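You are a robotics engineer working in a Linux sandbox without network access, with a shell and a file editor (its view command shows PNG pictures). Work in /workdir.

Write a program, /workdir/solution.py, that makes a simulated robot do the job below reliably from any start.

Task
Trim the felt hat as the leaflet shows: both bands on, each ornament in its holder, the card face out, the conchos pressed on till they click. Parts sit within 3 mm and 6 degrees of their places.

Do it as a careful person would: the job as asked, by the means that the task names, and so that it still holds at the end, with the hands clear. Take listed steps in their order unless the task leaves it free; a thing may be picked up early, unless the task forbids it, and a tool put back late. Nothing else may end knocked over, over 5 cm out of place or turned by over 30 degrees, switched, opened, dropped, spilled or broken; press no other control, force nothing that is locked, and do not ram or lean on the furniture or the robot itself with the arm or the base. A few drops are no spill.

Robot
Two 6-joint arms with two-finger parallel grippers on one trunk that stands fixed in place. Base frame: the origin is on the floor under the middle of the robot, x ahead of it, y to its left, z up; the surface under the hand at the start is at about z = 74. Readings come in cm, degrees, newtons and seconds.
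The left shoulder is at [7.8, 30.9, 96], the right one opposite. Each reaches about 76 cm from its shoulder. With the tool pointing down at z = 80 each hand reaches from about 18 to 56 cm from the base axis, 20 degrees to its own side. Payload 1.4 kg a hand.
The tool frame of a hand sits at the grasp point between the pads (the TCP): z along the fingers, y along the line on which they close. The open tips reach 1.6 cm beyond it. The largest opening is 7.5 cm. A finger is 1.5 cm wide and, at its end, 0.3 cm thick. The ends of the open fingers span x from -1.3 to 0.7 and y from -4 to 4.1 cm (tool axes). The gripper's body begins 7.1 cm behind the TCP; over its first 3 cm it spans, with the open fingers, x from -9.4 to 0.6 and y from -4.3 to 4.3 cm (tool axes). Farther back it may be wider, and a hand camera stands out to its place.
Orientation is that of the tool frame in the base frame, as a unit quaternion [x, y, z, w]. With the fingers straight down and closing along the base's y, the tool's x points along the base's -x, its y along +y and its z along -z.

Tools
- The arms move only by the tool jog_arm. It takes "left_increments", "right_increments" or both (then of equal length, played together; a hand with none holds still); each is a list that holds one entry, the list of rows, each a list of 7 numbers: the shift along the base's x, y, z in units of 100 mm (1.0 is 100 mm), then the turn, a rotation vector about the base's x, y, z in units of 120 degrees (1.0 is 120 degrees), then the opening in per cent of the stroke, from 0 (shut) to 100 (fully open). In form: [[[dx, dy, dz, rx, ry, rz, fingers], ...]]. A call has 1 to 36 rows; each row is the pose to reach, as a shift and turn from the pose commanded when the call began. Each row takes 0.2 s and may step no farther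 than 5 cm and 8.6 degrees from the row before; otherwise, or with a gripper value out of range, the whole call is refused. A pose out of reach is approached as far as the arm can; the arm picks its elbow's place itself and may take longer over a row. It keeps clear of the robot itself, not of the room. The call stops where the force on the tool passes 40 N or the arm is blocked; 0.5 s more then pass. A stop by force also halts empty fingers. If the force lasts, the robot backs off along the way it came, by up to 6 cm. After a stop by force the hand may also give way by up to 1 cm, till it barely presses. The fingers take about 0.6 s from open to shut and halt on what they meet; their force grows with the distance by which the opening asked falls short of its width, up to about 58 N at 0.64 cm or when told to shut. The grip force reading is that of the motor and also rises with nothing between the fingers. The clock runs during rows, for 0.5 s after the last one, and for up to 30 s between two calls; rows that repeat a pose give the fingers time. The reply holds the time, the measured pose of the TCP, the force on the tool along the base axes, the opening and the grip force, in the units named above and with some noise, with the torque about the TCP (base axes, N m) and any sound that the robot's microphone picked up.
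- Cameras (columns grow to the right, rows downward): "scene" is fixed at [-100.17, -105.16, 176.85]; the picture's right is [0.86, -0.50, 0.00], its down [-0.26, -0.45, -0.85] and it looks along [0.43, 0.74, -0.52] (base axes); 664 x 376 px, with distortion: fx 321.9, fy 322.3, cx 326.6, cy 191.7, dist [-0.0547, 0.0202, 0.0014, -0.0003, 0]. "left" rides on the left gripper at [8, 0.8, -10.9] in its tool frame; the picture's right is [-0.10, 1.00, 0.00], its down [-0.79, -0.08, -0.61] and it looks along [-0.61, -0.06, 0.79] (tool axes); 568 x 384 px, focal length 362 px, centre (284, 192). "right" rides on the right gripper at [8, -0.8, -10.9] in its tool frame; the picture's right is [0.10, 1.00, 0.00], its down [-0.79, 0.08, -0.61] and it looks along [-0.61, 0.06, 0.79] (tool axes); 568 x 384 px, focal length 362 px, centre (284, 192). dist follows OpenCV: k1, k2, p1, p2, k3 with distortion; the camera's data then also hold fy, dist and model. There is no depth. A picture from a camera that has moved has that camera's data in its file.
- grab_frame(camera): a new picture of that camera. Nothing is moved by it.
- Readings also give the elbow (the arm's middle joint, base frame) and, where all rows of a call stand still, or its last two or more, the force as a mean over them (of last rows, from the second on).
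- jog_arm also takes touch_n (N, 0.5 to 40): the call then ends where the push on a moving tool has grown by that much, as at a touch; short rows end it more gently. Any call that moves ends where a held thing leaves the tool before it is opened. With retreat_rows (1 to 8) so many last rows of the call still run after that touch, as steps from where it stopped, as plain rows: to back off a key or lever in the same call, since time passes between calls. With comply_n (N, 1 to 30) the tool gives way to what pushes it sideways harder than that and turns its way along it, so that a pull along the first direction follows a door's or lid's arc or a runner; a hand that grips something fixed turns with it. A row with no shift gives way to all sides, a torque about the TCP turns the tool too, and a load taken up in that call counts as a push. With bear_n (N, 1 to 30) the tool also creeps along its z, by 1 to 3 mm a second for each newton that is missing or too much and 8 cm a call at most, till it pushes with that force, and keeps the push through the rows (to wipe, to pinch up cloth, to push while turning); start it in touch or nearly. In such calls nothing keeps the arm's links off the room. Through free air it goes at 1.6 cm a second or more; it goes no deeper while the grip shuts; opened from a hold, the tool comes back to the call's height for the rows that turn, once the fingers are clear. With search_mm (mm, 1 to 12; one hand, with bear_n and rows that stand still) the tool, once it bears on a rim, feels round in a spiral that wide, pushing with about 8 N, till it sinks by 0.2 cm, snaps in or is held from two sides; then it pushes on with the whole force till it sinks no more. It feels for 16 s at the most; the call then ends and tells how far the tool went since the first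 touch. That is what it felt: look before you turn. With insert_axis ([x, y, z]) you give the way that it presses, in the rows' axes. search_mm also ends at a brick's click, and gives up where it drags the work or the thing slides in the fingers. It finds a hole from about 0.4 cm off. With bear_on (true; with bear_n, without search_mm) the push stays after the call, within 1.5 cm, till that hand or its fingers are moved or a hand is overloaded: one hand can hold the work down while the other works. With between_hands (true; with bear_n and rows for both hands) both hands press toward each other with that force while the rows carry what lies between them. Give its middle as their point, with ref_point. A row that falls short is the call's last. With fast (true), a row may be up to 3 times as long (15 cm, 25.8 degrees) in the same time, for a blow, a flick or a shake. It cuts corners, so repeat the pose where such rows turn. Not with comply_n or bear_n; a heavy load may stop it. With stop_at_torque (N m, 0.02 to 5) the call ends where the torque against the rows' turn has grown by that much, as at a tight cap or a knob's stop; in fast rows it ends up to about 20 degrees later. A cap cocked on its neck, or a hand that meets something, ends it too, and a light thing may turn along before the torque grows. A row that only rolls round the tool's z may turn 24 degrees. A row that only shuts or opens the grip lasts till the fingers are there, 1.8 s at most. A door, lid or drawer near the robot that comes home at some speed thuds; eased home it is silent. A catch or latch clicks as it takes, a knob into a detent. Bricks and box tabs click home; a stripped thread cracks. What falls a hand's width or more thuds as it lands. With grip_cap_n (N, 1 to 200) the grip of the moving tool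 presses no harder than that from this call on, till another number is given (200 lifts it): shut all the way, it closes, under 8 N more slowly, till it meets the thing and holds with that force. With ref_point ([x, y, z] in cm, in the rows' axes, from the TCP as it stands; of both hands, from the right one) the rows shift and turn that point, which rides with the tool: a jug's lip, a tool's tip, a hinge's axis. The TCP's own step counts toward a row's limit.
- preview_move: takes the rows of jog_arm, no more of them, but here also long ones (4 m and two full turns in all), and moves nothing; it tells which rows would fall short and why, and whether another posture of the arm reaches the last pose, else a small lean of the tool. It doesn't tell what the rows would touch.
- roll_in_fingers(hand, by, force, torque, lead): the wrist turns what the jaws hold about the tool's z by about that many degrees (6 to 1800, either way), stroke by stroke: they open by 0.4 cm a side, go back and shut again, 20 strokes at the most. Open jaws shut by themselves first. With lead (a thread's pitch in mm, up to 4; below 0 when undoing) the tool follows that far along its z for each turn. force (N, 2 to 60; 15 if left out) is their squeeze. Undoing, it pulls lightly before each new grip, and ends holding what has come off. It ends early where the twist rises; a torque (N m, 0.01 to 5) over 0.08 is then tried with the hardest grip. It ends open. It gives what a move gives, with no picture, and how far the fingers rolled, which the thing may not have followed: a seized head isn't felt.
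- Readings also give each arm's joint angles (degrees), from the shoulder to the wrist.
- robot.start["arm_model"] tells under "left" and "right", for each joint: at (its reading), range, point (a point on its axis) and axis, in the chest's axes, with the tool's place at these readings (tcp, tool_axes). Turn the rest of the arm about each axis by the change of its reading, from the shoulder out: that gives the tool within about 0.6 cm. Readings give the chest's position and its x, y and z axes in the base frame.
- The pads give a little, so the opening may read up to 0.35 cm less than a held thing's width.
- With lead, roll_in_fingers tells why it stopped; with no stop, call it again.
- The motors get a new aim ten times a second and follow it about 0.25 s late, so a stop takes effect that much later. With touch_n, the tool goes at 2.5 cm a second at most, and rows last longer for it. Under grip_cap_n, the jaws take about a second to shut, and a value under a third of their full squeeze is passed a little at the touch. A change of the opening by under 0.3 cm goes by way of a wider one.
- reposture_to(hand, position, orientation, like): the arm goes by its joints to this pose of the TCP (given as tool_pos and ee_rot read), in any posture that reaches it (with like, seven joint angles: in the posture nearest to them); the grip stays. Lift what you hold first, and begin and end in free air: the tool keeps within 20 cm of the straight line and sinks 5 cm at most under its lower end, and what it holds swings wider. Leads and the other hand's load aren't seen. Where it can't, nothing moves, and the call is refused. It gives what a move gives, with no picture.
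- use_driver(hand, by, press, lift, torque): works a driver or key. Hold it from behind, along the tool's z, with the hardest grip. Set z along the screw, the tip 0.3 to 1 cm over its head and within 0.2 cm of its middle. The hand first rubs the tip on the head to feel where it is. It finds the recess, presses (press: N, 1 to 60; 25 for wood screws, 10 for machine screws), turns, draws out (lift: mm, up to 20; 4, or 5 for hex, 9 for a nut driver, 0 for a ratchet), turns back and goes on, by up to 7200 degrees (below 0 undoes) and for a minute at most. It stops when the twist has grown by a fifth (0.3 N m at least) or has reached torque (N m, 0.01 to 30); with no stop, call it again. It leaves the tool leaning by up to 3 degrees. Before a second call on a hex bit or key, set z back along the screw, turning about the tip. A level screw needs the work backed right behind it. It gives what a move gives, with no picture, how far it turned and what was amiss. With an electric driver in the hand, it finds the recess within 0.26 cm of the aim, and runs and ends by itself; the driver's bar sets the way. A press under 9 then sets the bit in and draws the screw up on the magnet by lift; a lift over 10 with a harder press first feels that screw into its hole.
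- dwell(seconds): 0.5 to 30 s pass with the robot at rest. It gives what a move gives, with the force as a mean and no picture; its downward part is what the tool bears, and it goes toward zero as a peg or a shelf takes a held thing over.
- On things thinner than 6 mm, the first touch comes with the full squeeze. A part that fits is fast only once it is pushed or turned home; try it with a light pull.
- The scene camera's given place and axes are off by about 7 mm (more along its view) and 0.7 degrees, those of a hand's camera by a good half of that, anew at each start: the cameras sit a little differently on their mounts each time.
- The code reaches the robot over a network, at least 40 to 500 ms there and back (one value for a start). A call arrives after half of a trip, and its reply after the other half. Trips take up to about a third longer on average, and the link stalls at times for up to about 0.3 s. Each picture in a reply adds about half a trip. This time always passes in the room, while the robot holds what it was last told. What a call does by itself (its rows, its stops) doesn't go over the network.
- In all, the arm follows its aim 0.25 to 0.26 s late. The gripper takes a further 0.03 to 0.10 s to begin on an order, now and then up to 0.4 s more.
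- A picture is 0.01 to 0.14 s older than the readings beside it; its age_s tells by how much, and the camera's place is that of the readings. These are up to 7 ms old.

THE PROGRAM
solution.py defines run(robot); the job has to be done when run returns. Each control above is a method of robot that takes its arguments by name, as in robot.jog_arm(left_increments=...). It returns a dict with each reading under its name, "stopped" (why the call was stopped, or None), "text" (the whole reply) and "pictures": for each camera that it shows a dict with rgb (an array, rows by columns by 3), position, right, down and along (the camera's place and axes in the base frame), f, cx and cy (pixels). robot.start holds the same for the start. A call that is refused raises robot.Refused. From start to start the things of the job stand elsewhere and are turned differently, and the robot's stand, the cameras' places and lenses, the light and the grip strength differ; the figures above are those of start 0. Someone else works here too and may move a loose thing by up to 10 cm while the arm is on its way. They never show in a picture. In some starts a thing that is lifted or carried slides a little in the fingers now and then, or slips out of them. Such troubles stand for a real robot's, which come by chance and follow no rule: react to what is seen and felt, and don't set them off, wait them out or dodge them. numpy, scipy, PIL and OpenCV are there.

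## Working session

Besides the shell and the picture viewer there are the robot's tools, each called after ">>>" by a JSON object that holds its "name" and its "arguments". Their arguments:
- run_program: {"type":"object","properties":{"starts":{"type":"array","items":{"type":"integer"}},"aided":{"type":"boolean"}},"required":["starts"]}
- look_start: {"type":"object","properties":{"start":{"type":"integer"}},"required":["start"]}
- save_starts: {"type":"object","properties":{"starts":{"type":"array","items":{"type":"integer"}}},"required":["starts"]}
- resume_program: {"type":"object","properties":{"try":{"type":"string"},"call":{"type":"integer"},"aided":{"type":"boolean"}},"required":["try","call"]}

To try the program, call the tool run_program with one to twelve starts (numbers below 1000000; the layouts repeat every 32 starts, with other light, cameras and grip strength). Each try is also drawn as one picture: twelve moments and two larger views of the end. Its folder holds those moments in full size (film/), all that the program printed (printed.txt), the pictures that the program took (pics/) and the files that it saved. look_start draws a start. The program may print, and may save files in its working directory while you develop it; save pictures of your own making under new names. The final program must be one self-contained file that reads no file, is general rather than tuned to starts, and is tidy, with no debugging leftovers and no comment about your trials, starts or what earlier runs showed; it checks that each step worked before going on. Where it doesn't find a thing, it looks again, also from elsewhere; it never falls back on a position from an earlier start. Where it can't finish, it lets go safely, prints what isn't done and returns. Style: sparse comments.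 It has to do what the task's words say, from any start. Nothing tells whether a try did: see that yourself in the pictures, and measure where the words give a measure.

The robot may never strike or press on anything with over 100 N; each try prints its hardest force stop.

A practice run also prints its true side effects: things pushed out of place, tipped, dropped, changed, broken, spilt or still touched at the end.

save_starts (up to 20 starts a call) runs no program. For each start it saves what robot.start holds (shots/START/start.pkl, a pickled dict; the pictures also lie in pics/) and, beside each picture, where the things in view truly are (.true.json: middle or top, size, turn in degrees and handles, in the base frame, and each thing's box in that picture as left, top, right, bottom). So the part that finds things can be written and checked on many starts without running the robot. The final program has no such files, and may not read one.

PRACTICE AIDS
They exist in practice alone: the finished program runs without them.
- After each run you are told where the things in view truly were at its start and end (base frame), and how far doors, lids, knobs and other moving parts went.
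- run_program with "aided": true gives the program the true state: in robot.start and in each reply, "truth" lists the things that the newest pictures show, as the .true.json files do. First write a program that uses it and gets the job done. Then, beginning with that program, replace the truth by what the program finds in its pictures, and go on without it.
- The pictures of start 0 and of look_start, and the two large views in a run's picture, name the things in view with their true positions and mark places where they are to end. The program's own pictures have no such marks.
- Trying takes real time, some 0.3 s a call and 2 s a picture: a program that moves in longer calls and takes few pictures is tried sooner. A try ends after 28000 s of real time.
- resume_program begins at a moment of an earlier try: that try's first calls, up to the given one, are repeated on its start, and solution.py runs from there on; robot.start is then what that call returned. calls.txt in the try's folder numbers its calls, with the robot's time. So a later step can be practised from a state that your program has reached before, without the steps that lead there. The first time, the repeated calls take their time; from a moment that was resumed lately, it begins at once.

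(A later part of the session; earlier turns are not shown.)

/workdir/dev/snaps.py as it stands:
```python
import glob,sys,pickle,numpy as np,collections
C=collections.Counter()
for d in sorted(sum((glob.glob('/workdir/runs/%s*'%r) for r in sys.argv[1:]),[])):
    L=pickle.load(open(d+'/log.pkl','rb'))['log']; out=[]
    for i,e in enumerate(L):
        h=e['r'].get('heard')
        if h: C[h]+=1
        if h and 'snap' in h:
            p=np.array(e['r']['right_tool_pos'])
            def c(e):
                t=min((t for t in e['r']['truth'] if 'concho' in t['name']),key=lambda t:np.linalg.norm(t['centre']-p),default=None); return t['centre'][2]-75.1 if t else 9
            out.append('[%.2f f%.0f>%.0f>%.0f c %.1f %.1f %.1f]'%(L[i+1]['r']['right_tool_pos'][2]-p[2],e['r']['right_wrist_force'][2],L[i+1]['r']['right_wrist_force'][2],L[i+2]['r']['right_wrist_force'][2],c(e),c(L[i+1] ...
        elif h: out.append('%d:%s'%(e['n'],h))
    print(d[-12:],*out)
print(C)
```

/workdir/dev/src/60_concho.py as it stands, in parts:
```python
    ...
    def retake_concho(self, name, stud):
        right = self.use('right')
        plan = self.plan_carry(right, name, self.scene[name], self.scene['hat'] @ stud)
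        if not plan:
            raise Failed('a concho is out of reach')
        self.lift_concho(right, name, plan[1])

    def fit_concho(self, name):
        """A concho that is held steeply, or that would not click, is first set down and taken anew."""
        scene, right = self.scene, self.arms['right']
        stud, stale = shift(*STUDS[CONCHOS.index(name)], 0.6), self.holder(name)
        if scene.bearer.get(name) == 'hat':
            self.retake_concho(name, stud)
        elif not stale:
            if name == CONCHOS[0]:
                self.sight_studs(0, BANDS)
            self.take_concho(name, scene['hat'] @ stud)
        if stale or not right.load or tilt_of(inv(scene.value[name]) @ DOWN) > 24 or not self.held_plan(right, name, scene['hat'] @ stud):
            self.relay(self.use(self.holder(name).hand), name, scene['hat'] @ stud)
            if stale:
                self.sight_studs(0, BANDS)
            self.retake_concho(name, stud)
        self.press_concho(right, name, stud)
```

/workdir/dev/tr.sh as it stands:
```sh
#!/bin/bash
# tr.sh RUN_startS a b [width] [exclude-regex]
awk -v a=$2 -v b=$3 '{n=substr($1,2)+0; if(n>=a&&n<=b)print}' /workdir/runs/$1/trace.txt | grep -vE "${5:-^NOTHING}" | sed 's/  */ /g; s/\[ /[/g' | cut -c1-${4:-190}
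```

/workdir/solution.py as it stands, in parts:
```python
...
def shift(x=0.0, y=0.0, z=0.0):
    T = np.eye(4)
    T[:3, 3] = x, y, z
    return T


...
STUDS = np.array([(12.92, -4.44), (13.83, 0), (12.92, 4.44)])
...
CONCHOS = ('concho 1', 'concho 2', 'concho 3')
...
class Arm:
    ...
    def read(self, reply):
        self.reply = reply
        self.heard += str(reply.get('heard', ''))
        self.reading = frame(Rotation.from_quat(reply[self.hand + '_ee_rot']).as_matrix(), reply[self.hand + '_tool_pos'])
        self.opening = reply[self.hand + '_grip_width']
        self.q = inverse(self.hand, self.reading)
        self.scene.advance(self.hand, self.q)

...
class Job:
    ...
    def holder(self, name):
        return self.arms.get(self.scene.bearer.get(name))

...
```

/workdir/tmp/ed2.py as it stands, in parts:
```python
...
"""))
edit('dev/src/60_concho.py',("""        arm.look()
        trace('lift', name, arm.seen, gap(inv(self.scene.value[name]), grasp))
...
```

>>> {"name": "run_program", "arguments": {"starts": [457,459,464,478,456,462,465,471], "aided": true}}

```text
start 457: the program ran to its end; ended at 654 s after 357 calls; force stops 0; side effects: none; picture: runs/052_start457/film.png
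truly, at the start (base frame, cm): western felt hat middle [39.3, -9.6, 79.6], turned -88.0 degrees; leather hat band middle [27.0, 24.2, 76.2], turned -83.0 degrees; turquoise bead hat band middle [27.9, -40.7, 76.0], turned -90.0 degrees; barred pheasant feather middle [44.2, 24.0, 82.6], turned -91.0 degrees; teal feather middle [44.3, 12.4, 82.0], turned -91.0 degrees; red feather middle [44.3, 29.8, 81.4], turned -91.0 degrees; dried button flower middle [44.2, 18.2, 80.3], turned -91.0 degrees; star hat pick middle [44.4, -49.1, 78.7], turned -89.0 degrees; heart hat pick middle [44.3, -37.5, 78.5], turned -89.0 degrees; daisy hat pick middle [44.3, -43.3, 78.6], turned -89.0 degrees; small playing card middle [44.0, -31.9, 77.8], turned -90.0 degrees; silver concho middle [44.7, 41.7, 74.5], turned -13.0 degrees; hat pick board middle [32.4, -40.7, 75.5], turned -90.0 degrees; feather board middle [32.5, 21.3, 75.9], turned -91.0 degrees
truly, at the end (base frame, cm): western felt hat middle [40.1, -12.0, 79.6], turned -95.0 degrees; leather hat band middle [39.5, -12.0, 75.9], turned -92.0 degrees; turquoise bead hat band middle [40.0, -11.9, 77.7], turned 88.0 degrees; barred pheasant feather middle [44.1, 24.0, 82.6], turned -91.0 degrees; teal feather middle [44.4, 12.4, 82.0], turned -91.0 degrees; red feather middle [44.2, 29.8, 81.4], turned -91.0 degrees; heart hat pick middle [44.3, -37.6, 78.5], turned -89.0 degrees; small playing card middle [44.0, -31.9, 77.8], turned -90.0 degrees; silver concho middle [38.9, -25.8, 75.1], turned -156.0 degrees; silver concho middle [43.5, -25.2, 75.1], turned -86.0 degrees; hat pick board middle [32.4, -40.7, 75.5], turned -90.0 degrees; hat trimming leaflet middle [66.9, -7.5, 87.3], turned -91.0 degrees; feather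 board middle [32.5, 21.3, 75.9], turned -91.0 degrees
['concho 1', 'concho 2', 'concho 3'] ['snap', 'snap', 'snap']

start 459: the program ran to its end; ended at 687 s after 387 calls; force stops 0; side effects: none; picture: runs/052_start459/film.png
truly, at the start (base frame, cm): western felt hat middle [34.9, -4.8, 79.6], turned 5.0 degrees; leather hat band middle [28.8, 27.6, 76.2], turned -90.0 degrees; turquoise bead hat band middle [25.0, -35.1, 76.0], turned -91.0 degrees; barred pheasant feather middle [44.1, 30.8, 82.6], turned -90.0 degrees; teal feather middle [44.4, 19.2, 82.0], turned -90.0 degrees; red feather middle [44.2, 36.6, 81.4], turned -90.0 degrees; dried button flower middle [44.2, 25.0, 80.3], turned -90.0 degrees; heart hat pick middle [41.4, -32.2, 78.5], turned -90.0 degrees; small playing card middle [41.2, -26.6, 77.8], turned -91.0 degrees; silver concho middle [29.3, 32.7, 75.3], turned -90.0 degrees; silver concho middle [42.7, 44.4, 74.5], turned -31.0 degrees; silver concho middle [49.2, 40.5, 74.5], turned -160.0 degrees; feather board middle [32.5, 28.0, 75.9], turned -90.0 degrees; hat pick board middle [29.5, -35.2, 75.5], turned -91.0 degrees; hat trimming leaflet middle [67.2, -2.7, 87.3], turned -98.0 degrees
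truly, at the end (base frame, cm): western felt hat middle [33.9, -4.4, 79.6], turned -83.0 degrees; leather hat band middle [33.5, -4.5, 75.9], turned -84.0 degrees; turquoise bead hat band middle [34.0, -4.4, 77.7], turned -84.0 degrees; barred pheasant feather middle [44.1, 30.7, 82.6], turned -90.0 degrees; teal feather middle [44.5, 19.2, 82.0], turned -90.0 degrees; red feather middle [44.1, 36.6, 81.4], turned -90.0 degrees; dried button flower middle [44.2, 25.0, 80.3], turned -90.0 degrees; small playing card middle [41.2, -26.6, 77.8], turned -91.0 degrees; silver concho middle [31.0, -17.7, 75.1], turned 127.0 degrees; silver concho middle [35.6, -18.1, 75.1], turned -72.0 degrees; silver concho middle [39.9, -16.6, 75.1], turned 126.0 degrees; hat pick board middle [29.5, -35.2, 75.5], turned -91.0 degrees; hat trimming leaflet middle [67.2, -2.7, 87.3], turned -98.0 degrees; feather board middle [32.5, 28.0, 75.9], turned -90.0 degrees
['concho 1', 'concho 2', 'concho 3'] ['snap', 'snap', 'snap']

start 464: the program ran to its end; ended at 536 s after 307 calls; force stops 0; side effects: none; picture: runs/052_start464/film.png
truly, at the start (base frame, cm): western felt hat middle [37.4, -4.5, 79.6], turned -90.0 degrees; leather hat band middle [27.6, 27.0, 76.2], turned -89.0 degrees; turquoise bead hat band middle [27.4, -36.0, 76.0], turned -93.0 degrees; barred pheasant feather middle [42.9, 30.5, 82.6], turned -89.0 degrees; teal feather middle [43.4, 18.9, 82.0], turned -89.0 degrees; red feather middle [42.8, 36.3, 81.4], turned -89.0 degrees; dried button flower middle [43.1, 24.7, 80.3], turned -89.0 degrees; star hat pick middle [43.4, -45.2, 78.7], turned -92.0 degrees; heart hat pick middle [44.0, -33.7, 78.5], turned -93.0 degrees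; daisy hat pick middle [43.7, -39.5, 78.6], turned -92.0 degrees; silver concho middle [51.7, 33.6, 74.5], turned 13.0 degrees; silver concho middle [46.5, 40.2, 75.1], turned -12.0 degrees; silver concho middle [34.3, 45.3, 74.5], turned -104.0 degrees; hat pick board middle [31.9, -36.2, 75.5], turned -93.0 degrees; feather board middle [31.3, 27.5, 75.9], turned -89.0 degrees
truly, at the end (base frame, cm): western felt hat middle [37.6, -4.9, 79.6], turned -90.0 degrees; leather hat band middle [37.1, -5.0, 75.9], turned -93.0 degrees; turquoise bead hat band middle [37.5, -5.0, 77.7], turned 89.0 degrees; barred pheasant feather middle [42.9, 30.5, 82.6], turned -89.0 degrees; teal feather middle [43.5, 18.9, 82.0], turned -89.0 degrees; red feather middle [42.8, 36.3, 81.4], turned -89.0 degrees; dried button flower middle [43.1, 24.7, 80.3], turned -89.0 degrees; heart hat pick middle [44.0, -33.7, 78.5], turned -93.0 degrees; small playing card middle [44.0, -28.0, 77.8], turned -93.0 degrees; silver concho middle [42.0, -17.8, 75.1], turned -128.0 degrees; silver concho middle [37.6, -18.7, 75.1], turned -161.0 degrees; hat pick board middle [31.9, -36.2, 75.5], turned -93.0 degrees; hat trimming leaflet middle [68.3, -3.0, 87.3], turned -99.0 degrees; feather board middle [31.4, 27.5, 75.9], turned -89.0 degrees
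['concho 1', 'concho 2', 'concho 3'] ['snap', 'snap', 'snap']

start 478: the program ran to its end; ended at 592 s after 283 calls; force stops 0; side effects: none; picture: runs/052_start478/film.png
truly, at the start (base frame, cm): western felt hat middle [44.1, -9.6, 79.6], turned -87.0 degrees; leather hat band middle [33.8, 22.6, 76.2], turned -90.0 degrees; turquoise bead hat band middle [30.5, -41.7, 76.0], turned -88.0 degrees; barred pheasant feather middle [49.1, 25.8, 82.6], turned -90.0 degrees; teal feather middle [49.4, 14.2, 82.0], turned -90.0 degrees; red feather middle [49.2, 31.6, 81.4], turned -90.0 degrees; dried button flower middle [49.2, 20.0, 80.3], turned -90.0 degrees; star hat pick middle [47.3, -49.5, 78.7], turned -87.0 degrees; heart hat pick middle [46.8, -37.9, 78.5], turned -88.0 degrees; daisy hat pick middle [47.1, -43.7, 78.6], turned -87.0 degrees; small playing card middle [46.3, -32.3, 77.8], turned -88.0 degrees; silver concho middle [45.1, 39.9, 74.5], turned 19.0 degrees; silver concho middle [38.0, 43.1, 74.5], turned 177.0 degrees; hat pick board middle [35.0, -41.5, 75.5], turned -88.0 degrees; feather board middle [37.5, 23.0, 75.9], turned -90.0 degrees
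truly, at the end (base frame, cm): western felt hat middle [44.0, -9.5, 79.6], turned -87.0 degrees; leather hat band middle [43.5, -9.7, 75.9], turned -83.0 degrees; turquoise bead hat band middle [43.9, -9.4, 77.7], turned 95.0 degrees; barred pheasant feather middle [49.1, 25.8, 82.6], turned -90.0 degrees; teal feather middle [49.4, 14.2, 82.0], turned -90.0 degrees; red feather middle [49.2, 31.6, 81.4], turned -90.0 degrees; star hat pick middle [47.3, -49.5, 78.7], turned -87.0 degrees; daisy hat pick middle [47.1, -43.7, 78.6], turned -87.0 degrees; small playing card middle [46.3, -32.3, 77.8], turned -88.0 degrees; silver concho middle [44.6, -23.3, 75.1], turned -18.0 degrees; silver concho middle [40.1, -22.6, 75.1], turned 130.0 degrees; silver concho middle [49.0, -22.2, 75.1], turned -96.0 degrees; hat pick board middle [35.0, -41.5, 75.5], turned -88.0 degrees; hat trimming leaflet middle [72.7, -7.6, 87.3], turned -87.0 degrees; feather board middle [37.5, 23.0, 75.9], turned -90.0 degrees
['concho 1', 'concho 2', 'concho 3'] ['snap', 'snap', 'snap']

start 456: the program ran to its end; ended at 563 s after 296 calls; force stops 0; side effects: none; picture: runs/052_start456/film.png
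truly, at the start (base frame, cm): western felt hat middle [42.5, -4.0, 79.6], turned -90.0 degrees; leather hat band middle [32.8, 28.4, 76.2], turned -90.0 degrees; turquoise bead hat band middle [31.5, -35.8, 76.0], turned -86.0 degrees; barred pheasant feather middle [48.2, 31.4, 82.6], turned -90.0 degrees; teal feather middle [48.4, 19.9, 82.0], turned -90.0 degrees; red feather middle [48.3, 37.3, 81.4], turned -90.0 degrees; dried button flower middle [48.2, 25.7, 80.3], turned -90.0 degrees; star hat pick middle [48.5, -43.0, 78.7], turned -86.0 degrees; heart hat pick middle [47.6, -31.5, 78.5], turned -86.0 degrees; daisy hat pick middle [48.0, -37.3, 78.6], turned -86.0 degrees; silver concho middle [43.1, 47.4, 74.5], turned -180.0 degrees; hat pick board middle [35.9, -35.4, 75.5], turned -86.0 degrees; feather board middle [36.6, 28.7, 75.9], turned -90.0 degrees
truly, at the end (base frame, cm): western felt hat middle [42.7, -3.9, 79.6], turned -90.0 degrees; leather hat band middle [42.2, -3.9, 75.9], turned -94.0 degrees; turquoise bead hat band middle [42.5, -4.0, 77.7], turned 88.0 degrees; barred pheasant feather middle [48.2, 31.4, 82.6], turned -90.0 degrees; teal feather middle [48.4, 19.9, 82.0], turned -90.0 degrees; red feather middle [48.3, 37.3, 81.4], turned -90.0 degrees; dried button flower middle [48.2, 25.7, 80.3], turned -90.0 degrees; small playing card middle [46.9, -25.9, 77.8], turned -86.0 degrees; silver concho middle [42.6, -17.7, 75.1], turned 92.0 degrees; silver concho middle [38.2, -16.7, 75.1], turned 81.0 degrees; silver concho middle [47.0, -16.8, 75.1], turned -49.0 degrees; hat pick board middle [35.9, -35.4, 75.5], turned -86.0 degrees; hat trimming leaflet middle [71.5, -6.0, 87.3], turned -98.0 degrees; feather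 board middle [36.6, 28.7, 75.9], turned -90.0 degrees
['concho 1', 'concho 2', 'concho 3'] ['snap', 'snap', 'snap']

start 462: the program ran to its end; ended at 692 s after 335 calls; force stops 0; side effects: none; picture: runs/052_start462/film.png
truly, at the start (base frame, cm): western felt hat middle [35.6, -9.5, 79.6], turned -91.0 degrees; leather hat band middle [28.3, 22.9, 76.2], turned -86.0 degrees; turquoise bead hat band middle [28.6, -41.2, 76.0], turned -86.0 degrees; barred pheasant feather middle [43.3, 27.2, 82.6], turned -86.0 degrees; teal feather middle [44.5, 15.7, 82.0], turned -86.0 degrees; red feather middle [42.9, 33.0, 81.4], turned -86.0 degrees; dried button flower middle [43.8, 21.5, 80.3], turned -86.0 degrees; star hat pick middle [45.5, -48.6, 78.7], turned -86.0 degrees; heart hat pick middle [44.8, -37.1, 78.5], turned -86.0 degrees; daisy hat pick middle [45.2, -42.8, 78.6], turned -86.0 degrees; small playing card middle [44.2, -31.4, 77.8], turned -86.0 degrees; silver concho middle [46.7, 33.7, 75.1], turned -65.0 degrees; silver concho middle [41.4, 12.3, 75.3], turned 98.0 degrees; silver concho middle [47.7, 27.0, 74.9], turned 66.0 degrees; hat pick board middle [33.0, -40.9, 75.5], turned -86.0 degrees; feather board middle [31.9, 23.6, 75.9], turned -86.0 degrees
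truly, at the end (base frame, cm): western felt hat middle [35.3, -9.8, 79.6], turned -93.0 degrees; leather hat band middle [34.8, -9.9, 75.9], turned -91.0 degrees; turquoise bead hat band middle [35.4, -10.0, 77.7], turned -91.0 degrees; barred pheasant feather middle [43.2, 27.2, 82.6], turned -86.0 degrees; teal feather middle [44.6, 15.7, 82.0], turned -86.0 degrees; red feather middle [42.8, 33.0, 81.4], turned -86.0 degrees; small playing card middle [44.2, -31.4, 77.8], turned -86.0 degrees; silver concho middle [34.6, -23.6, 75.1], turned 22.0 degrees; silver concho middle [39.1, -22.9, 75.1], turned 47.0 degrees; hat pick board middle [33.0, -40.9, 75.5], turned -86.0 degrees; hat trimming leaflet middle [67.1, -9.1, 87.3], turned -94.0 degrees; feather board middle [31.9, 23.6, 75.9], turned -86.0 degrees
144 336 FAILED concho 1 the concho 1 is not where it was
['concho 1', 'concho 2', 'concho 3'] ['snap', 'snap', 'snap']

start 465: the program ran to its end; ended at 728 s after 460 calls; force stops 0; side effects: none; picture: runs/052_start465/film.png
truly, at the start (base frame, cm): western felt hat middle [42.5, -4.0, 79.6], turned -90.0 degrees; leather hat band middle [33.8, 26.9, 76.2], turned -173.0 degrees; turquoise bead hat band middle [32.8, -36.5, 76.0], turned -87.0 degrees; barred pheasant feather middle [48.4, 31.5, 82.6], turned -87.0 degrees; teal feather middle [49.3, 20.0, 82.0], turned -87.0 degrees; red feather middle [48.1, 37.3, 81.4], turned -87.0 degrees; dried button flower middle [48.8, 25.8, 80.3], turned -87.0 degrees; star hat pick middle [49.7, -44.0, 78.7], turned -86.0 degrees; heart hat pick middle [49.1, -32.4, 78.5], turned -86.0 degrees; daisy hat pick middle [49.4, -38.2, 78.6], turned -86.0 degrees; silver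 concho middle [40.3, 41.6, 74.9], turned 180.0 degrees; hat pick board middle [37.3, -36.2, 75.5], turned -87.0 degrees; feather board middle [36.9, 28.1, 75.9], turned -87.0 degrees
truly, at the end (base frame, cm): western felt hat middle [42.6, -3.7, 79.6], turned -90.0 degrees; leather hat band middle [42.1, -3.8, 75.9], turned -91.0 degrees; turquoise bead hat band middle [42.8, -3.7, 77.7], turned -90.0 degrees; barred pheasant feather middle [48.4, 31.5, 82.6], turned -87.0 degrees; teal feather middle [49.3, 20.0, 82.0], turned -87.0 degrees; red feather middle [48.1, 37.3, 81.4], turned -87.0 degrees; star hat pick middle [49.7, -44.0, 78.7], turned -86.0 degrees; heart hat pick middle [49.1, -32.4, 78.5], turned -86.0 degrees; daisy hat pick middle [49.4, -38.2, 78.6], turned -86.0 degrees; small playing card middle [48.5, -26.8, 77.8], turned -87.0 degrees; silver concho middle [38.1, -16.6, 75.1], turned -1.0 degrees; silver concho middle [47.0, -16.6, 75.1], turned 26.0 degrees; silver concho middle [42.6, -17.5, 75.1], turned -49.0 degrees; hat pick board middle [37.3, -36.2, 75.5], turned -87.0 degrees; hat trimming leaflet middle [70.0, -4.9, 87.3], turned -91.0 degrees; feather board middle [36.9, 28.1, 75.9], turned -87.0 degrees
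188 383 FAILED concho 1 a concho has come off its stud again
321 498 FAILED concho 1 a concho does not click on
['concho 1', 'concho 2', 'concho 3'] ['snap', 'pop', 'snap', 'snap', 'snap']

start 471: the program ran to its end; ended at 909 s after 597 calls; force stops 0; side effects: none; picture: runs/052_start471/film.png
truly, at the start (base frame, cm): western felt hat middle [41.9, -13.1, 79.6], turned -88.0 degrees; leather hat band middle [31.4, 17.9, 76.2], turned 93.0 degrees; turquoise bead hat band middle [31.3, -47.0, 76.0], turned -82.0 degrees; barred pheasant feather middle [49.1, 20.8, 82.6], turned -90.0 degrees; teal feather middle [49.4, 9.2, 82.0], turned -90.0 degrees; red feather middle [49.2, 26.6, 81.4], turned -90.0 degrees; dried button flower middle [49.2, 15.0, 80.3], turned -90.0 degrees; star hat pick middle [48.7, -53.2, 78.7], turned -82.0 degrees; heart hat pick middle [47.2, -41.8, 78.5], turned -82.0 degrees; daisy hat pick middle [47.9, -47.5, 78.6], turned -82.0 degrees; small playing card middle [46.2, -36.2, 77.8], turned -82.0 degrees; silver concho middle [45.0, 35.8, 74.5], turned 52.0 degrees; silver concho middle [50.2, 35.1, 74.5], turned 111.0 degrees; feather board middle [37.5, 18.0, 75.9], turned -90.0 degrees; hat pick board middle [35.8, -46.4, 75.5], turned -82.0 degrees
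truly, at the end (base frame, cm): western felt hat middle [42.0, -13.6, 79.6], turned -88.0 degrees; leather hat band middle [41.5, -13.7, 75.9], turned -93.0 degrees; turquoise bead hat band middle [42.0, -13.7, 77.7], turned -90.0 degrees; barred pheasant feather middle [49.1, 20.8, 82.6], turned -90.0 degrees; teal feather middle [49.4, 9.2, 82.0], turned -90.0 degrees; red feather middle [49.2, 26.6, 81.4], turned -90.0 degrees; dried button flower middle [49.2, 15.0, 80.3], turned -90.0 degrees; heart hat pick middle [47.2, -41.8, 78.5], turned -82.0 degrees; small playing card middle [46.2, -36.2, 77.8], turned -82.0 degrees; silver concho middle [46.9, -26.3, 75.1], turned 162.0 degrees; silver concho middle [42.5, -27.4, 75.1], turned 74.0 degrees; hat pick board middle [35.8, -46.4, 75.5], turned -82.0 degrees; hat trimming leaflet middle [73.3, -11.5, 87.3], turned -86.0 degrees; feather board middle [37.5, 18.0, 75.9], turned -90.0 degrees
188 406 FAILED concho 1 a concho has come off its stud again
322 528 FAILED concho 1 a concho does not click on
453 677 FAILED concho 1 a concho does not click on
['concho 1', 'concho 2', 'concho 3'] ['snap', 'pop', 'snap', 'pop', 'snap', 'pop', 'snap', 'snap', 'snap']
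```

```bash
cd /workdir && export OMP_NUM_THREADS=1 && grep -h PULLED runs/052_start*/trace.txt | cut -c1-160; dev/tr.sh 052_start465 170 345 170 | grep -v spot | head -90
```

```text
[182 384s] PULLED snap ([42.7, -3.8, 79.8], -91.0, 1, [73.9, 85.7])
[196 433s] PULLED snap ([40.1, -11.9, 79.9], -95.0, 1, [73.8, 86.0])
[262 489s] PULLED snap ([33.9, -4.3, 79.8], -83.0, 1, [73.8, 85.9])
[194 432s] PULLED snap ([35.2, -9.7, 80.0], -93.0, 1, [73.9, 86.0])
[170 326s] PULLED snap ([37.6, -4.8, 79.9], -90.0, 1, [73.9, 85.8])
[185 380s] PULLED snappop ([42.6, -3.8, 79.6], -90.0, 0, [74.0, 85.2])
[185 403s] PULLED snappop ([41.9, -13.1, 79.6], -88.0, 0, [74.0, 85.2])
[167 387s] PULLED snap ([44.0, -9.5, 79.8], -87.0, 1, [73.8, 85.8])
[170 368s] look concho 1 leather 14/31 pick bo 0/11 hat 45/57
[170 368s] refit concho 1 (26.25 23) [0.03 -0. -0.02 -0.01 0.29 0. ]
[172 369s] look concho 1 leather 14/29 hat 43/59
[172 369s] refit concho 1 (26.25 25) [0.02 -0. -0.02 0.03 0.1 0.01]
[176 372s] look concho 1 leather 14/30 hat 42/51
[176 372s] refit concho 1 (30.00 26) [0.02 -0. -0.03 0.09 0.17 0.02]
[180 376s] press 0.15 [0.04 -0.07 0.13] (-1.20 0.00 2.10) ([12.9 -4.5 1.2] 0)
[181 377s] press -0.35 [0.02 -0.05 0.01] (-1.10 -0.20 5.60) ([12.9 -4.5 1.1] 0)
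[182 378s] press -0.85 [-0.03 -0.08 -0.04] (-5.00 -1.30 10.50) ([12.9 -4.5 1.1] 0)
[183 378s] press -1.35 [-0.07 -0.09 -0.11] (-6.30 -2.70 13.90) snap ([12.9 -4.5 1.1] 1)
[185 380s] PULLED snappop ([42.6, -3.8, 79.6], -90.0, 0, [74.0, 85.2])
[188 383s] check concho 1 leather 15/30 pick bo 15/15 hat 53/59 concho 32/36 ([12.9 -4.5 1.2] 0)
[188 383s] FAILED concho 1 a concho has come off its stud again
[192 389s] take concho 1 leather 15/32 pick bo 16/16 hat 50/57 concho 31/38
[195 391s] take concho 1 leather 15/30 pick bo 9/9 hat 46/54 concho 30/38
[204 400s] grip concho 1 2.29 [-0.04 0.08 0.01 -0.41 -0.4 0.26]
[206 402s] refit concho 1 (31.25 25) [0.07 0.04 0.02 -0.07 -0.44 -0.01]
[208 404s] look concho 1 leather 15/31 pick bo 10/10 hat 48/57
[208 404s] refit concho 1 (27.50 24) [0.02 0. -0.01 -0.08 -0.06 -0.02]
[212 407s] look concho 1 leather 17/32 pick bo 0/8 hat 45/55
[212 407s] refit concho 1 (28.75 21) [0.01 -0. -0.02 -0.09 -0.06 -0.02]
[216 409s] look concho 1 leather 18/31 hat 47/55
[216 409s] refit concho 1 (27.50 22) [0.02 -0. -0.02 0.05 0.25 0.01]
[221 414s] press 0.15 [-0.03 -0.13 0.06] (-4.70 -0.80 3.00) ([12.8 -4.6 1.2] 3)
[222 415s] press -0.35 [-0.07 -0.09 0.02] (-5.90 -1.80 6.10) ([12.8 -4.5 1.2] 3)
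[223 416s] press -0.85 [-0.07 -0.08 -0.02] (-7.10 -2.60 10.80) ([12.8 -4.5 1.2] 3)
[224 416s] press -1.35 [-0.09 -0.09 -0.04] (-7.00 -3.00 14.50) ([12.8 -4.5 1.2] 4)
[225 417s] press -1.85 [-0.1 -0.1 -0.06] (-6.10 -4.20 17.70) ([12.8 -4.5 1.2] 4)
[226 419s] press -2.35 [-0.14 -0.13 -0.11] (-1.60 -6.70 21.60) ([12.8 -4.5 1.2] 5)
[231 422s] look concho 1 leather 15/27 hat 42/50
[231 422s] refit concho 1 (32.50 23) [0.02 -0. -0.02 -0.06 0.16 -0.01]
[236 426s] press 0.15 [0.02 0.12 0.44] (2.00 -0.30 1.60) ([12.8 -4.4 1.5] 3)
[237 427s] press -0.35 [-0.08 0.33 0.28] (-4.80 -1.90 7.70) ([12.7 -4.1 1.4] 3)
[238 428s] press -0.85 [-0.13 0.33 0.24] (-5.20 -3.60 10.40) ([12.7 -4.1 1.4] 4)
[239 429s] press -1.35 [-0.12 0.36 0.2 ] (-4.80 -2.90 14.10) ([12.7 -4.1 1.4] 5)
[240 430s] press -1.85 [-0.18 0.37 0.17] (0.50 -5.70 17.20) ([12.7 -4.1 1.4] 5)
[241 431s] press -2.35 [-0.24 0.38 0.1 ] (-2.20 -5.20 19.50) ([12.6 -4. 1.4] 4)
[242 432s] press -2.85 [-0.45 0.43 -0.05] (-5.80 -6.40 20.70) ([12.4 -3.9 1.3] 7)
[248 436s] look concho 1 leather 13/25 hat 46/54
[248 436s] refit concho 1 (26.25 23) [-0. 0.01 0.02 0.09 -0.1 0.02]
[252 440s] press 0.15 [-0.04 -0.08 0.07] (-3.80 -0.80 2.40) ([12.8 -4.5 1.3] 9)
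[253 441s] press -0.35 [-0.03 -0.07 0.04] (-1.90 -0.30 6.10) ([12.8 -4.5 1.3] 9)
[254 442s] press -0.85 [-0.05 -0.07 0. ] (-5.00 -3.00 11.30) ([12.8 -4.5 1.3] 9)
[255 443s] press -1.35 [-0.08 -0.04 -0.04] (-5.90 -3.80 14.70) ([12.7 -4.5 1.3] 9)
[256 444s] press -1.85 [-0.11 -0.02 -0.1 ] (-5.50 -5.70 19.40) ([12.7 -4.5 1.3] 8)
[257 445s] press -2.35 [-0.15 -0.01 -0.14] (-6.20 -7.00 21.80) ([12.7 -4.5 1.3] 7)
[261 448s] look concho 1 leather 14/27 hat 41/51
[261 448s] refit concho 1 (32.50 26) [-0.01 0.01 0.01 0.1 -0.18 0.02]
[266 452s] press 0.15 [-0.02 -0.08 0.05] (-1.20 0.20 1.90) ([12.8 -4.5 1.3] 9)
[267 453s] press -0.35 [-0.03 -0.05 0.03] (-3.90 -1.70 5.20) ([12.8 -4.5 1.3] 9)
[268 454s] press -0.85 [-0.09 -0.01 -0.05] (-6.50 -2.80 12.20) ([12.7 -4.4 1.3] 9)
[269 455s] press -1.35 [-0.1 0. -0.09] (-6.40 -4.20 14.50) ([12.7 -4.4 1.3] 9)
[270 456s] press -1.85 [-0.12 -0.01 -0.1 ] (-6.20 -4.70 17.20) ([12.7 -4.4 1.3] 8)
[271 456s] press -2.35 [-0.15 -0.01 -0.13] (-1.50 -6.90 22.70) ([12.7 -4.4 1.3] 8)
[275 459s] look concho 1 leather 15/27 hat 41/51
[275 459s] refit concho 1 (30.00 25) [-0.01 0. 0.01 0.09 -0.17 0.02]
[280 464s] press 0.15 [0.22 0.2 0.36] (2.00 0.30 0.60) ([13.1 -4.3 1.6] 10)
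[285 467s] look concho 1 leather 15/25 hat 41/50
[285 467s] refit concho 1 (30.00 25) [-0. 0. 0. 0.07 -0.16 0.01]
[290 472s] press 0.15 [-0.17 0.19 0.33] (-1.80 -1.70 1.70) ([12.7 -4.3 1.6] 9)
[295 475s] look concho 1 leather 14/27 hat 44/55
[295 475s] refit concho 1 (30.00 25) [-0.01 0. 0.01 0.08 -0.15 0.02]
[300 480s] press 0.15 [-0.01 0.08 0.2 ] (-0.60 -0.10 0.90) ([12.8 -4.4 1.4] 9)
[301 480s] press -0.35 [-0.08 0.07 0.01] (-2.30 -2.10 6.20) ([12.8 -4.4 1.3] 9)
[302 481s] press -0.85 [-0.04 0.07 -0.04] (-4.50 -2.80 10.20) ([12.8 -4.4 1.3] 9)
[303 482s] press -1.35 [-0.09 0.09 -0.1 ] (-6.10 -4.50 13.80) ([12.8 -4.4 1.3] 8)
[304 483s] press -1.85 [-0.12 0.1 -0.13] (-6.90 -5.30 17.70) ([12.8 -4.4 1.3] 7)
[305 484s] press -2.35 [-0.18 0.11 -0.15] (-7.60 -6.40 20.40) ([12.8 -4.3 1.3] 7)
[309 487s] look concho 1 leather 16/28 hat 39/50
[309 487s] refit concho 1 (33.75 25) [-0.01 0. 0.01 -0. -0.11 -0. ]
[314 491s] press 0.15 [-0.01 -0.43 0.27] (1.10 -1.30 0.10) ([12.9 -4.9 1.5] 9)
[315 492s] press -0.35 [-0.08 -0.02 0.01] (-4.20 -1.60 4.90) ([12.9 -4.5 1.3] 8)
[316 493s] press -0.85 [-0.06 -0.02 -0.04] (-4.80 -2.70 9.40) ([12.9 -4.5 1.3] 8)
[317 494s] press -1.35 [-0.08 -0.02 -0.09] (-4.30 -2.90 13.20) ([12.8 -4.4 1.3] 8)
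[318 494s] press -1.85 [-0.15 0.02 -0.13] (-5.10 -5.30 16.90) ([12.8 -4.4 1.3] 7)
[319 496s] press -2.35 [-0.17 0.05 -0.16] (-6.00 -6.50 20.60) ([12.8 -4.4 1.3] 6)
[321 498s] FAILED concho 1 a concho does not click on
[322 500s] relay concho 1 1.01 right [26. 8. 74.]
[325 509s] refit concho 1 (33.75 29) [0.01 -0. 0. -0.03 -0.19 -0.01]
[332 523s] studs 0.17 0 leather 33/44 hat 61/88
[332 523s] beneath leather band -0.91 -89.90 ((42.60 -3.70 79.60) -90.00 0 (74.00 85.20)) | ((42.10 -3.70 75.90) -91.00 0 (74.50 77.30))
[332 523s] beneath bead band 179.55 -89.89 ((42.60 -3.70 79.60) -90.00 0 (74.00 85.20)) | ((42.80 -3.70 77.70) -90.00 0 (77.30 78.10))
[335 531s] take concho 1 feather 0/10 leather 36/45 hat 21/22 concho 28/38
[337 533s] take concho 1 feather 0/8 leather 21/29 hat 15/16 concho 28/38
[342 538s] grip concho 1 2.30 [-0.13 -0.03 0.1 -0.01 -0.71 0.53]
[344 540s] refit concho 1 (25.00 21) [-0.02 0.05 -0.02 -0.01 -0.53 -0. ]
```

```bash
cd /workdir && export OMP_NUM_THREADS=1 && timeout 100 python3 dev/snaps.py 052 | cut -c1-200 | head -40; dev/tr.sh 052_start471 170 480 150 | grep -v spot | awk 'NR<14 || /snap|FAILED|relay|check/' | head -70
```

```text
052_start456 [0.03 f4>0>-4 c 0.0 0.0 0.3] [0.08 f4>-0>-0 c 0.0 0.0 0.0] [0.10 f6>-0>-1 c 0.0 0.0 0.0]
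052_start457 [0.11 f7>-1>-4 c 0.0 0.0 0.5] [0.08 f4>-0>-1 c 0.0 0.0 0.0] [0.05 f-6>-5>-6 c 0.3 0.3 0.3]
052_start459 [0.05 f8>1>-6 c 0.0 0.0 0.4] [0.08 f5>0>-0 c 0.0 0.0 0.0] [0.05 f5>0>-0 c 0.0 0.0 0.0]
052_start462 [-0.03 f3>-2>-5 c 0.0 0.0 0.6] [-0.05 f3>-2>-1 c 0.0 0.0 0.0] [0.03 f6>0>-1 c 0.0 0.0 0.0]
052_start464 [0.05 f6>0>-5 c 0.0 0.0 0.5] [0.17 f20>0>-1 c 0.0 0.0 0.0] [0.03 f3>-0>-0 c 0.0 0.0 0.0]
052_start465 [0.15 f14>1>-3 c 0.0 0.0 0.1] 185:pop [0.07 f6>-1>-1 c 0.0 0.0 0.0] [-0.01 f3>-1>-1 c 0.0 0.0 0.0] [0.03 f2>-0>-0 c 0.0 0.0 0.0]
052_start471 [0.04 f5>1>-2 c 0.0 0.0 0.2] 185:pop [0.05 f4>-0>-5 c 0.0 0.0 0.6] 419:pop [0.26 f-5>-4>-0 c 0.2 0.5 0.6] 421:pop [0.08 f5>0>1 c 0.0 0.0 0.0] [0.04 f5>-1>-0 c 0.0 0.0 0.0] [0.09 f4>0>-1 c
052_start478 [0.08 f7>1>-4 c 0.0 0.0 0.4] [0.05 f2>-1>0 c 0.0 0.0 0.0] [0.18 f8>0>0 c 0.0 0.0 0.0]
Counter({'snap': 28, 'pop': 4})
[173 392s] look concho 1 leather 16/30 hat 44/57
[173 392s] refit concho 1 (36.25 30) [0.03 -0.01 -0.02 0.08 0.4 0.01]
[177 395s] look concho 1 leather 14/28 hat 42/54
[177 395s] refit concho 1 (32.50 27) [0.02 -0.01 -0.02 0.08 0.32 0.01]
[182 400s] press 0.15 [-0.05 0.12 0.23] (-2.20 -1.30 2.20) ([12.76 -4.35 1.4 ] 2)
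[183 401s] press -0.35 [-0.01 0.08 -0.1 ] (-3.10 -1.00 5.40) snap ([12.85 -4.45 1.1 ] 2)
[185 403s] PULLED snappop ([41.9, -13.1, 79.6], -88.0, 0, [74.0, 85.2])
[188 406s] check concho 1 leather 16/31 pick bo 12/12 hat 51/57 concho 29/38 ([12.86 -4.15 1.3 ] 15)
[188 406s] FAILED concho 1 a concho has come off its stud again
[192 412s] take concho 1 leather 18/30 pick bo 15/15 hat 46/47 concho 26/40
[194 414s] take concho 1 leather 23/38 pick bo 11/11 hat 34/39 concho 29/40
[199 420s] grip concho 1 2.28 [0.11 -0.17 -0.05 1.28 0.23 0.02]
[201 422s] refit concho 1 (23.75 19) [0.09 0.1 0.05 0.62 -0.49 -0. ]
[322 528s] FAILED concho 1 a concho does not click on
[323 530s] relay concho 1 3.92 right [28. 2. 74.]
[418 647s] press 0.15 [0.11 0.01 0.32] (-4.50 0.40 3.50) snap ([12.96 -4.35 1.1 ] 2)
[429 656s] press 0.15 [-0.06 0.16 0.69] (4.00 -0.90 5.20) snappopsnappop ([12.76 -4.25 1.4 ] 1)
[435 661s] press 0.15 [0. 0.27 0.64] (-5.30 -0.10 5.80) snappopsnappop ([12.86 -4.15 1.4 ] 1)
[436 662s] press -0.35 [-0.03 0.29 0.6 ] (-5.80 -1.30 10.70) snappopsnappop ([12.87 -4.05 1.4 ] 0)
[437 663s] press -0.85 [-0.05 0.31 0.57] (-5.30 -0.10 13.50) snappopsnappop ([12.87 -4.05 1.4 ] 1)
[446 670s] press 0.15 [0.05 -0.06 0.34] (-4.80 -1.10 4.30) snappopsnappop ([12.95 -4.45 1.1 ] 0)
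[447 671s] press -0.35 [0.04 -0.04 0.3 ] (-5.10 -1.10 8.00) snappopsnappop ([12.95 -4.45 1.1 ] 1)
[448 672s] press -0.85 [0.04 -0.03 0.25] (-4.60 -1.20 11.40) snappopsnappop ([12.96 -4.35 1.1 ] 1)
[449 673s] press -1.35 [0.08 -0.04 0.21] (2.50 -2.80 16.70) snappopsnappop ([12.96 -4.35 1.1 ] 1)
[450 674s] press -1.85 [0.07 -0.06 0.18] (1.30 -2.30 19.20) snappopsnappop ([12.96 -4.35 1.1 ] 2)
[451 675s] press -2.35 [0.08 -0.07 0.14] (-1.50 -3.50 22.10) snappopsnappop ([12.96 -4.35 1.1 ] 2)
[453 677s] FAILED concho 1 a concho does not click on
[454 679s] relay concho 1 3.10 right [26. -4. 74.]
```

```bash
cd /workdir && export OMP_NUM_THREADS=1 && python3 - <<'E'
p='dev/src/60_concho.py'
s=open(p).read()
a='''        """A concho that is held steeply, or that would not click, is first set down and taken anew."""
        scene, right = self.scene, self.arms['right']
        stud, stale = shift(*STUDS[CONCHOS.index(name)], 0.6), self.holder(name)
        if scene.bearer.get(name) == 'hat':
            self.retake_concho(name, stud)
        elif not stale:
'''
b='''        """A concho that is held steeply, would not click or has come off is first set down and taken anew."""
        scene, right = self.scene, self.arms['right']
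        stud = shift(*STUDS[CONCHOS.index(name)], 0.6)
        if scene.bearer.get(name) == 'hat':
            self.retake_concho(name, stud)
        stale = self.holder(name)
        if not stale:
'''
assert a in s
open(p,'w').write(s.replace(a,b))
E
dev/build.sh final && timeout 60 python3 dev/lint.py; cp -r dev/src dev/src_053; cat dev/src/80_run.py; grep -n "trace\|open(" solution.py | head
```

```text
2307 solution.py
unused def run
unused def __contains__
unused def __getitem__
long lines [] lines 2307

    # ------------------------------------------------------------ the steps in their order

    def back_off(self):
        """Raise both hands out of whatever they are in."""
        for arm in self.arms.values():
            if arm.asked == 0 and not arm.load:
                arm.set_fingers(2)
            if arm.tool[2, 3] < 92:
                arm.withdraw(5 * UP)

    def home(self, arm):
        """The tool pose that has the held thing where it was taken from; a band may have swung in the fingers since."""
        tool, thing = arm.origin
        level = thing @ inv(self.scene.value[arm.load])
        return level if arm.load in BANDS and slack(arm.joints_for(level)) > 3 else tool

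    def put_back(self, arm):
        arm.travel(arm.eased(shift(z=3.6) @ self.home(arm)))
        arm.look()
        self.let_go(arm)

    def let_go(self, arm):
        name = arm.load
        arm.slide(self.home(arm), 0.3, False)
        arm.set_fingers(arm.grip + 1)
        self.scene.hand_over(name, None, LYING)
        arm.withdraw(6 * UP)

    def recover(self, failure):
        self.back_off()
        if isinstance(failure, (Moved, Dropped)):
            if failure.name in CONCHOS:
                self.scene.put(failure.name, shift(*self.scene[failure.name][:2, 3], TABLE))
            elif failure.name not in RACKS:
                self.find_again('hat' if failure.name in self.done else failure.name)

    def attempt(self, name, step, *arguments):
        """Try a step several times. If it does not work, leave the hands empty."""
        self.vouched, failure = set(), None
        for self.misses in range(5):
            try:
                if failure:
                    self.recover(failure)
                step(*arguments)
                self.done.append(name)
                trace('DONE', name)
                return True
            except Failed as trouble:
                failure = self.troubles[name] = trouble
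                trace('FAILED', name, failure)
                if isinstance(failure, Hopeless):
                    break
        self.back_off()
        if self.holder(name):
            self.put_back(self.holder(name))
        return False

    def trim(self):
        if (self.attempt('survey', self.survey) and self.attempt('hat', self.turn_hat)
                and all(self.attempt(name, self.fit_band, name) for name in BANDS)):
            self.attempt('sweep', self.sweep)
            # A concho that is hemmed in gets further turns, once the things round it are gone.
            for name in ('card', *CONCHOS, *CONCHOS, *STEMS, *CONCHOS):
                if name in ('card', 'flower'):
                    self.attempt('hat', self.place_hat, 49 if name == 'flower' else 99)
                if name not in self.done:
                    self.attempt(name, self.fit_concho if name in CONCHOS else self.fit_ornament, name)
        for hand, arm in self.arms.items():
            arm.travel(REST[hand])


def run(robot):
    job = Job(robot)
    try:
        job.trim()
    except (Failed, robot.Refused) as failure:
        print(f'Stopped: {failure}')
    for name in BANDS + ORDER:
        if name not in job.done:
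            print(f'Not done: {name}. {job.troubles.get(name, "")}')
```

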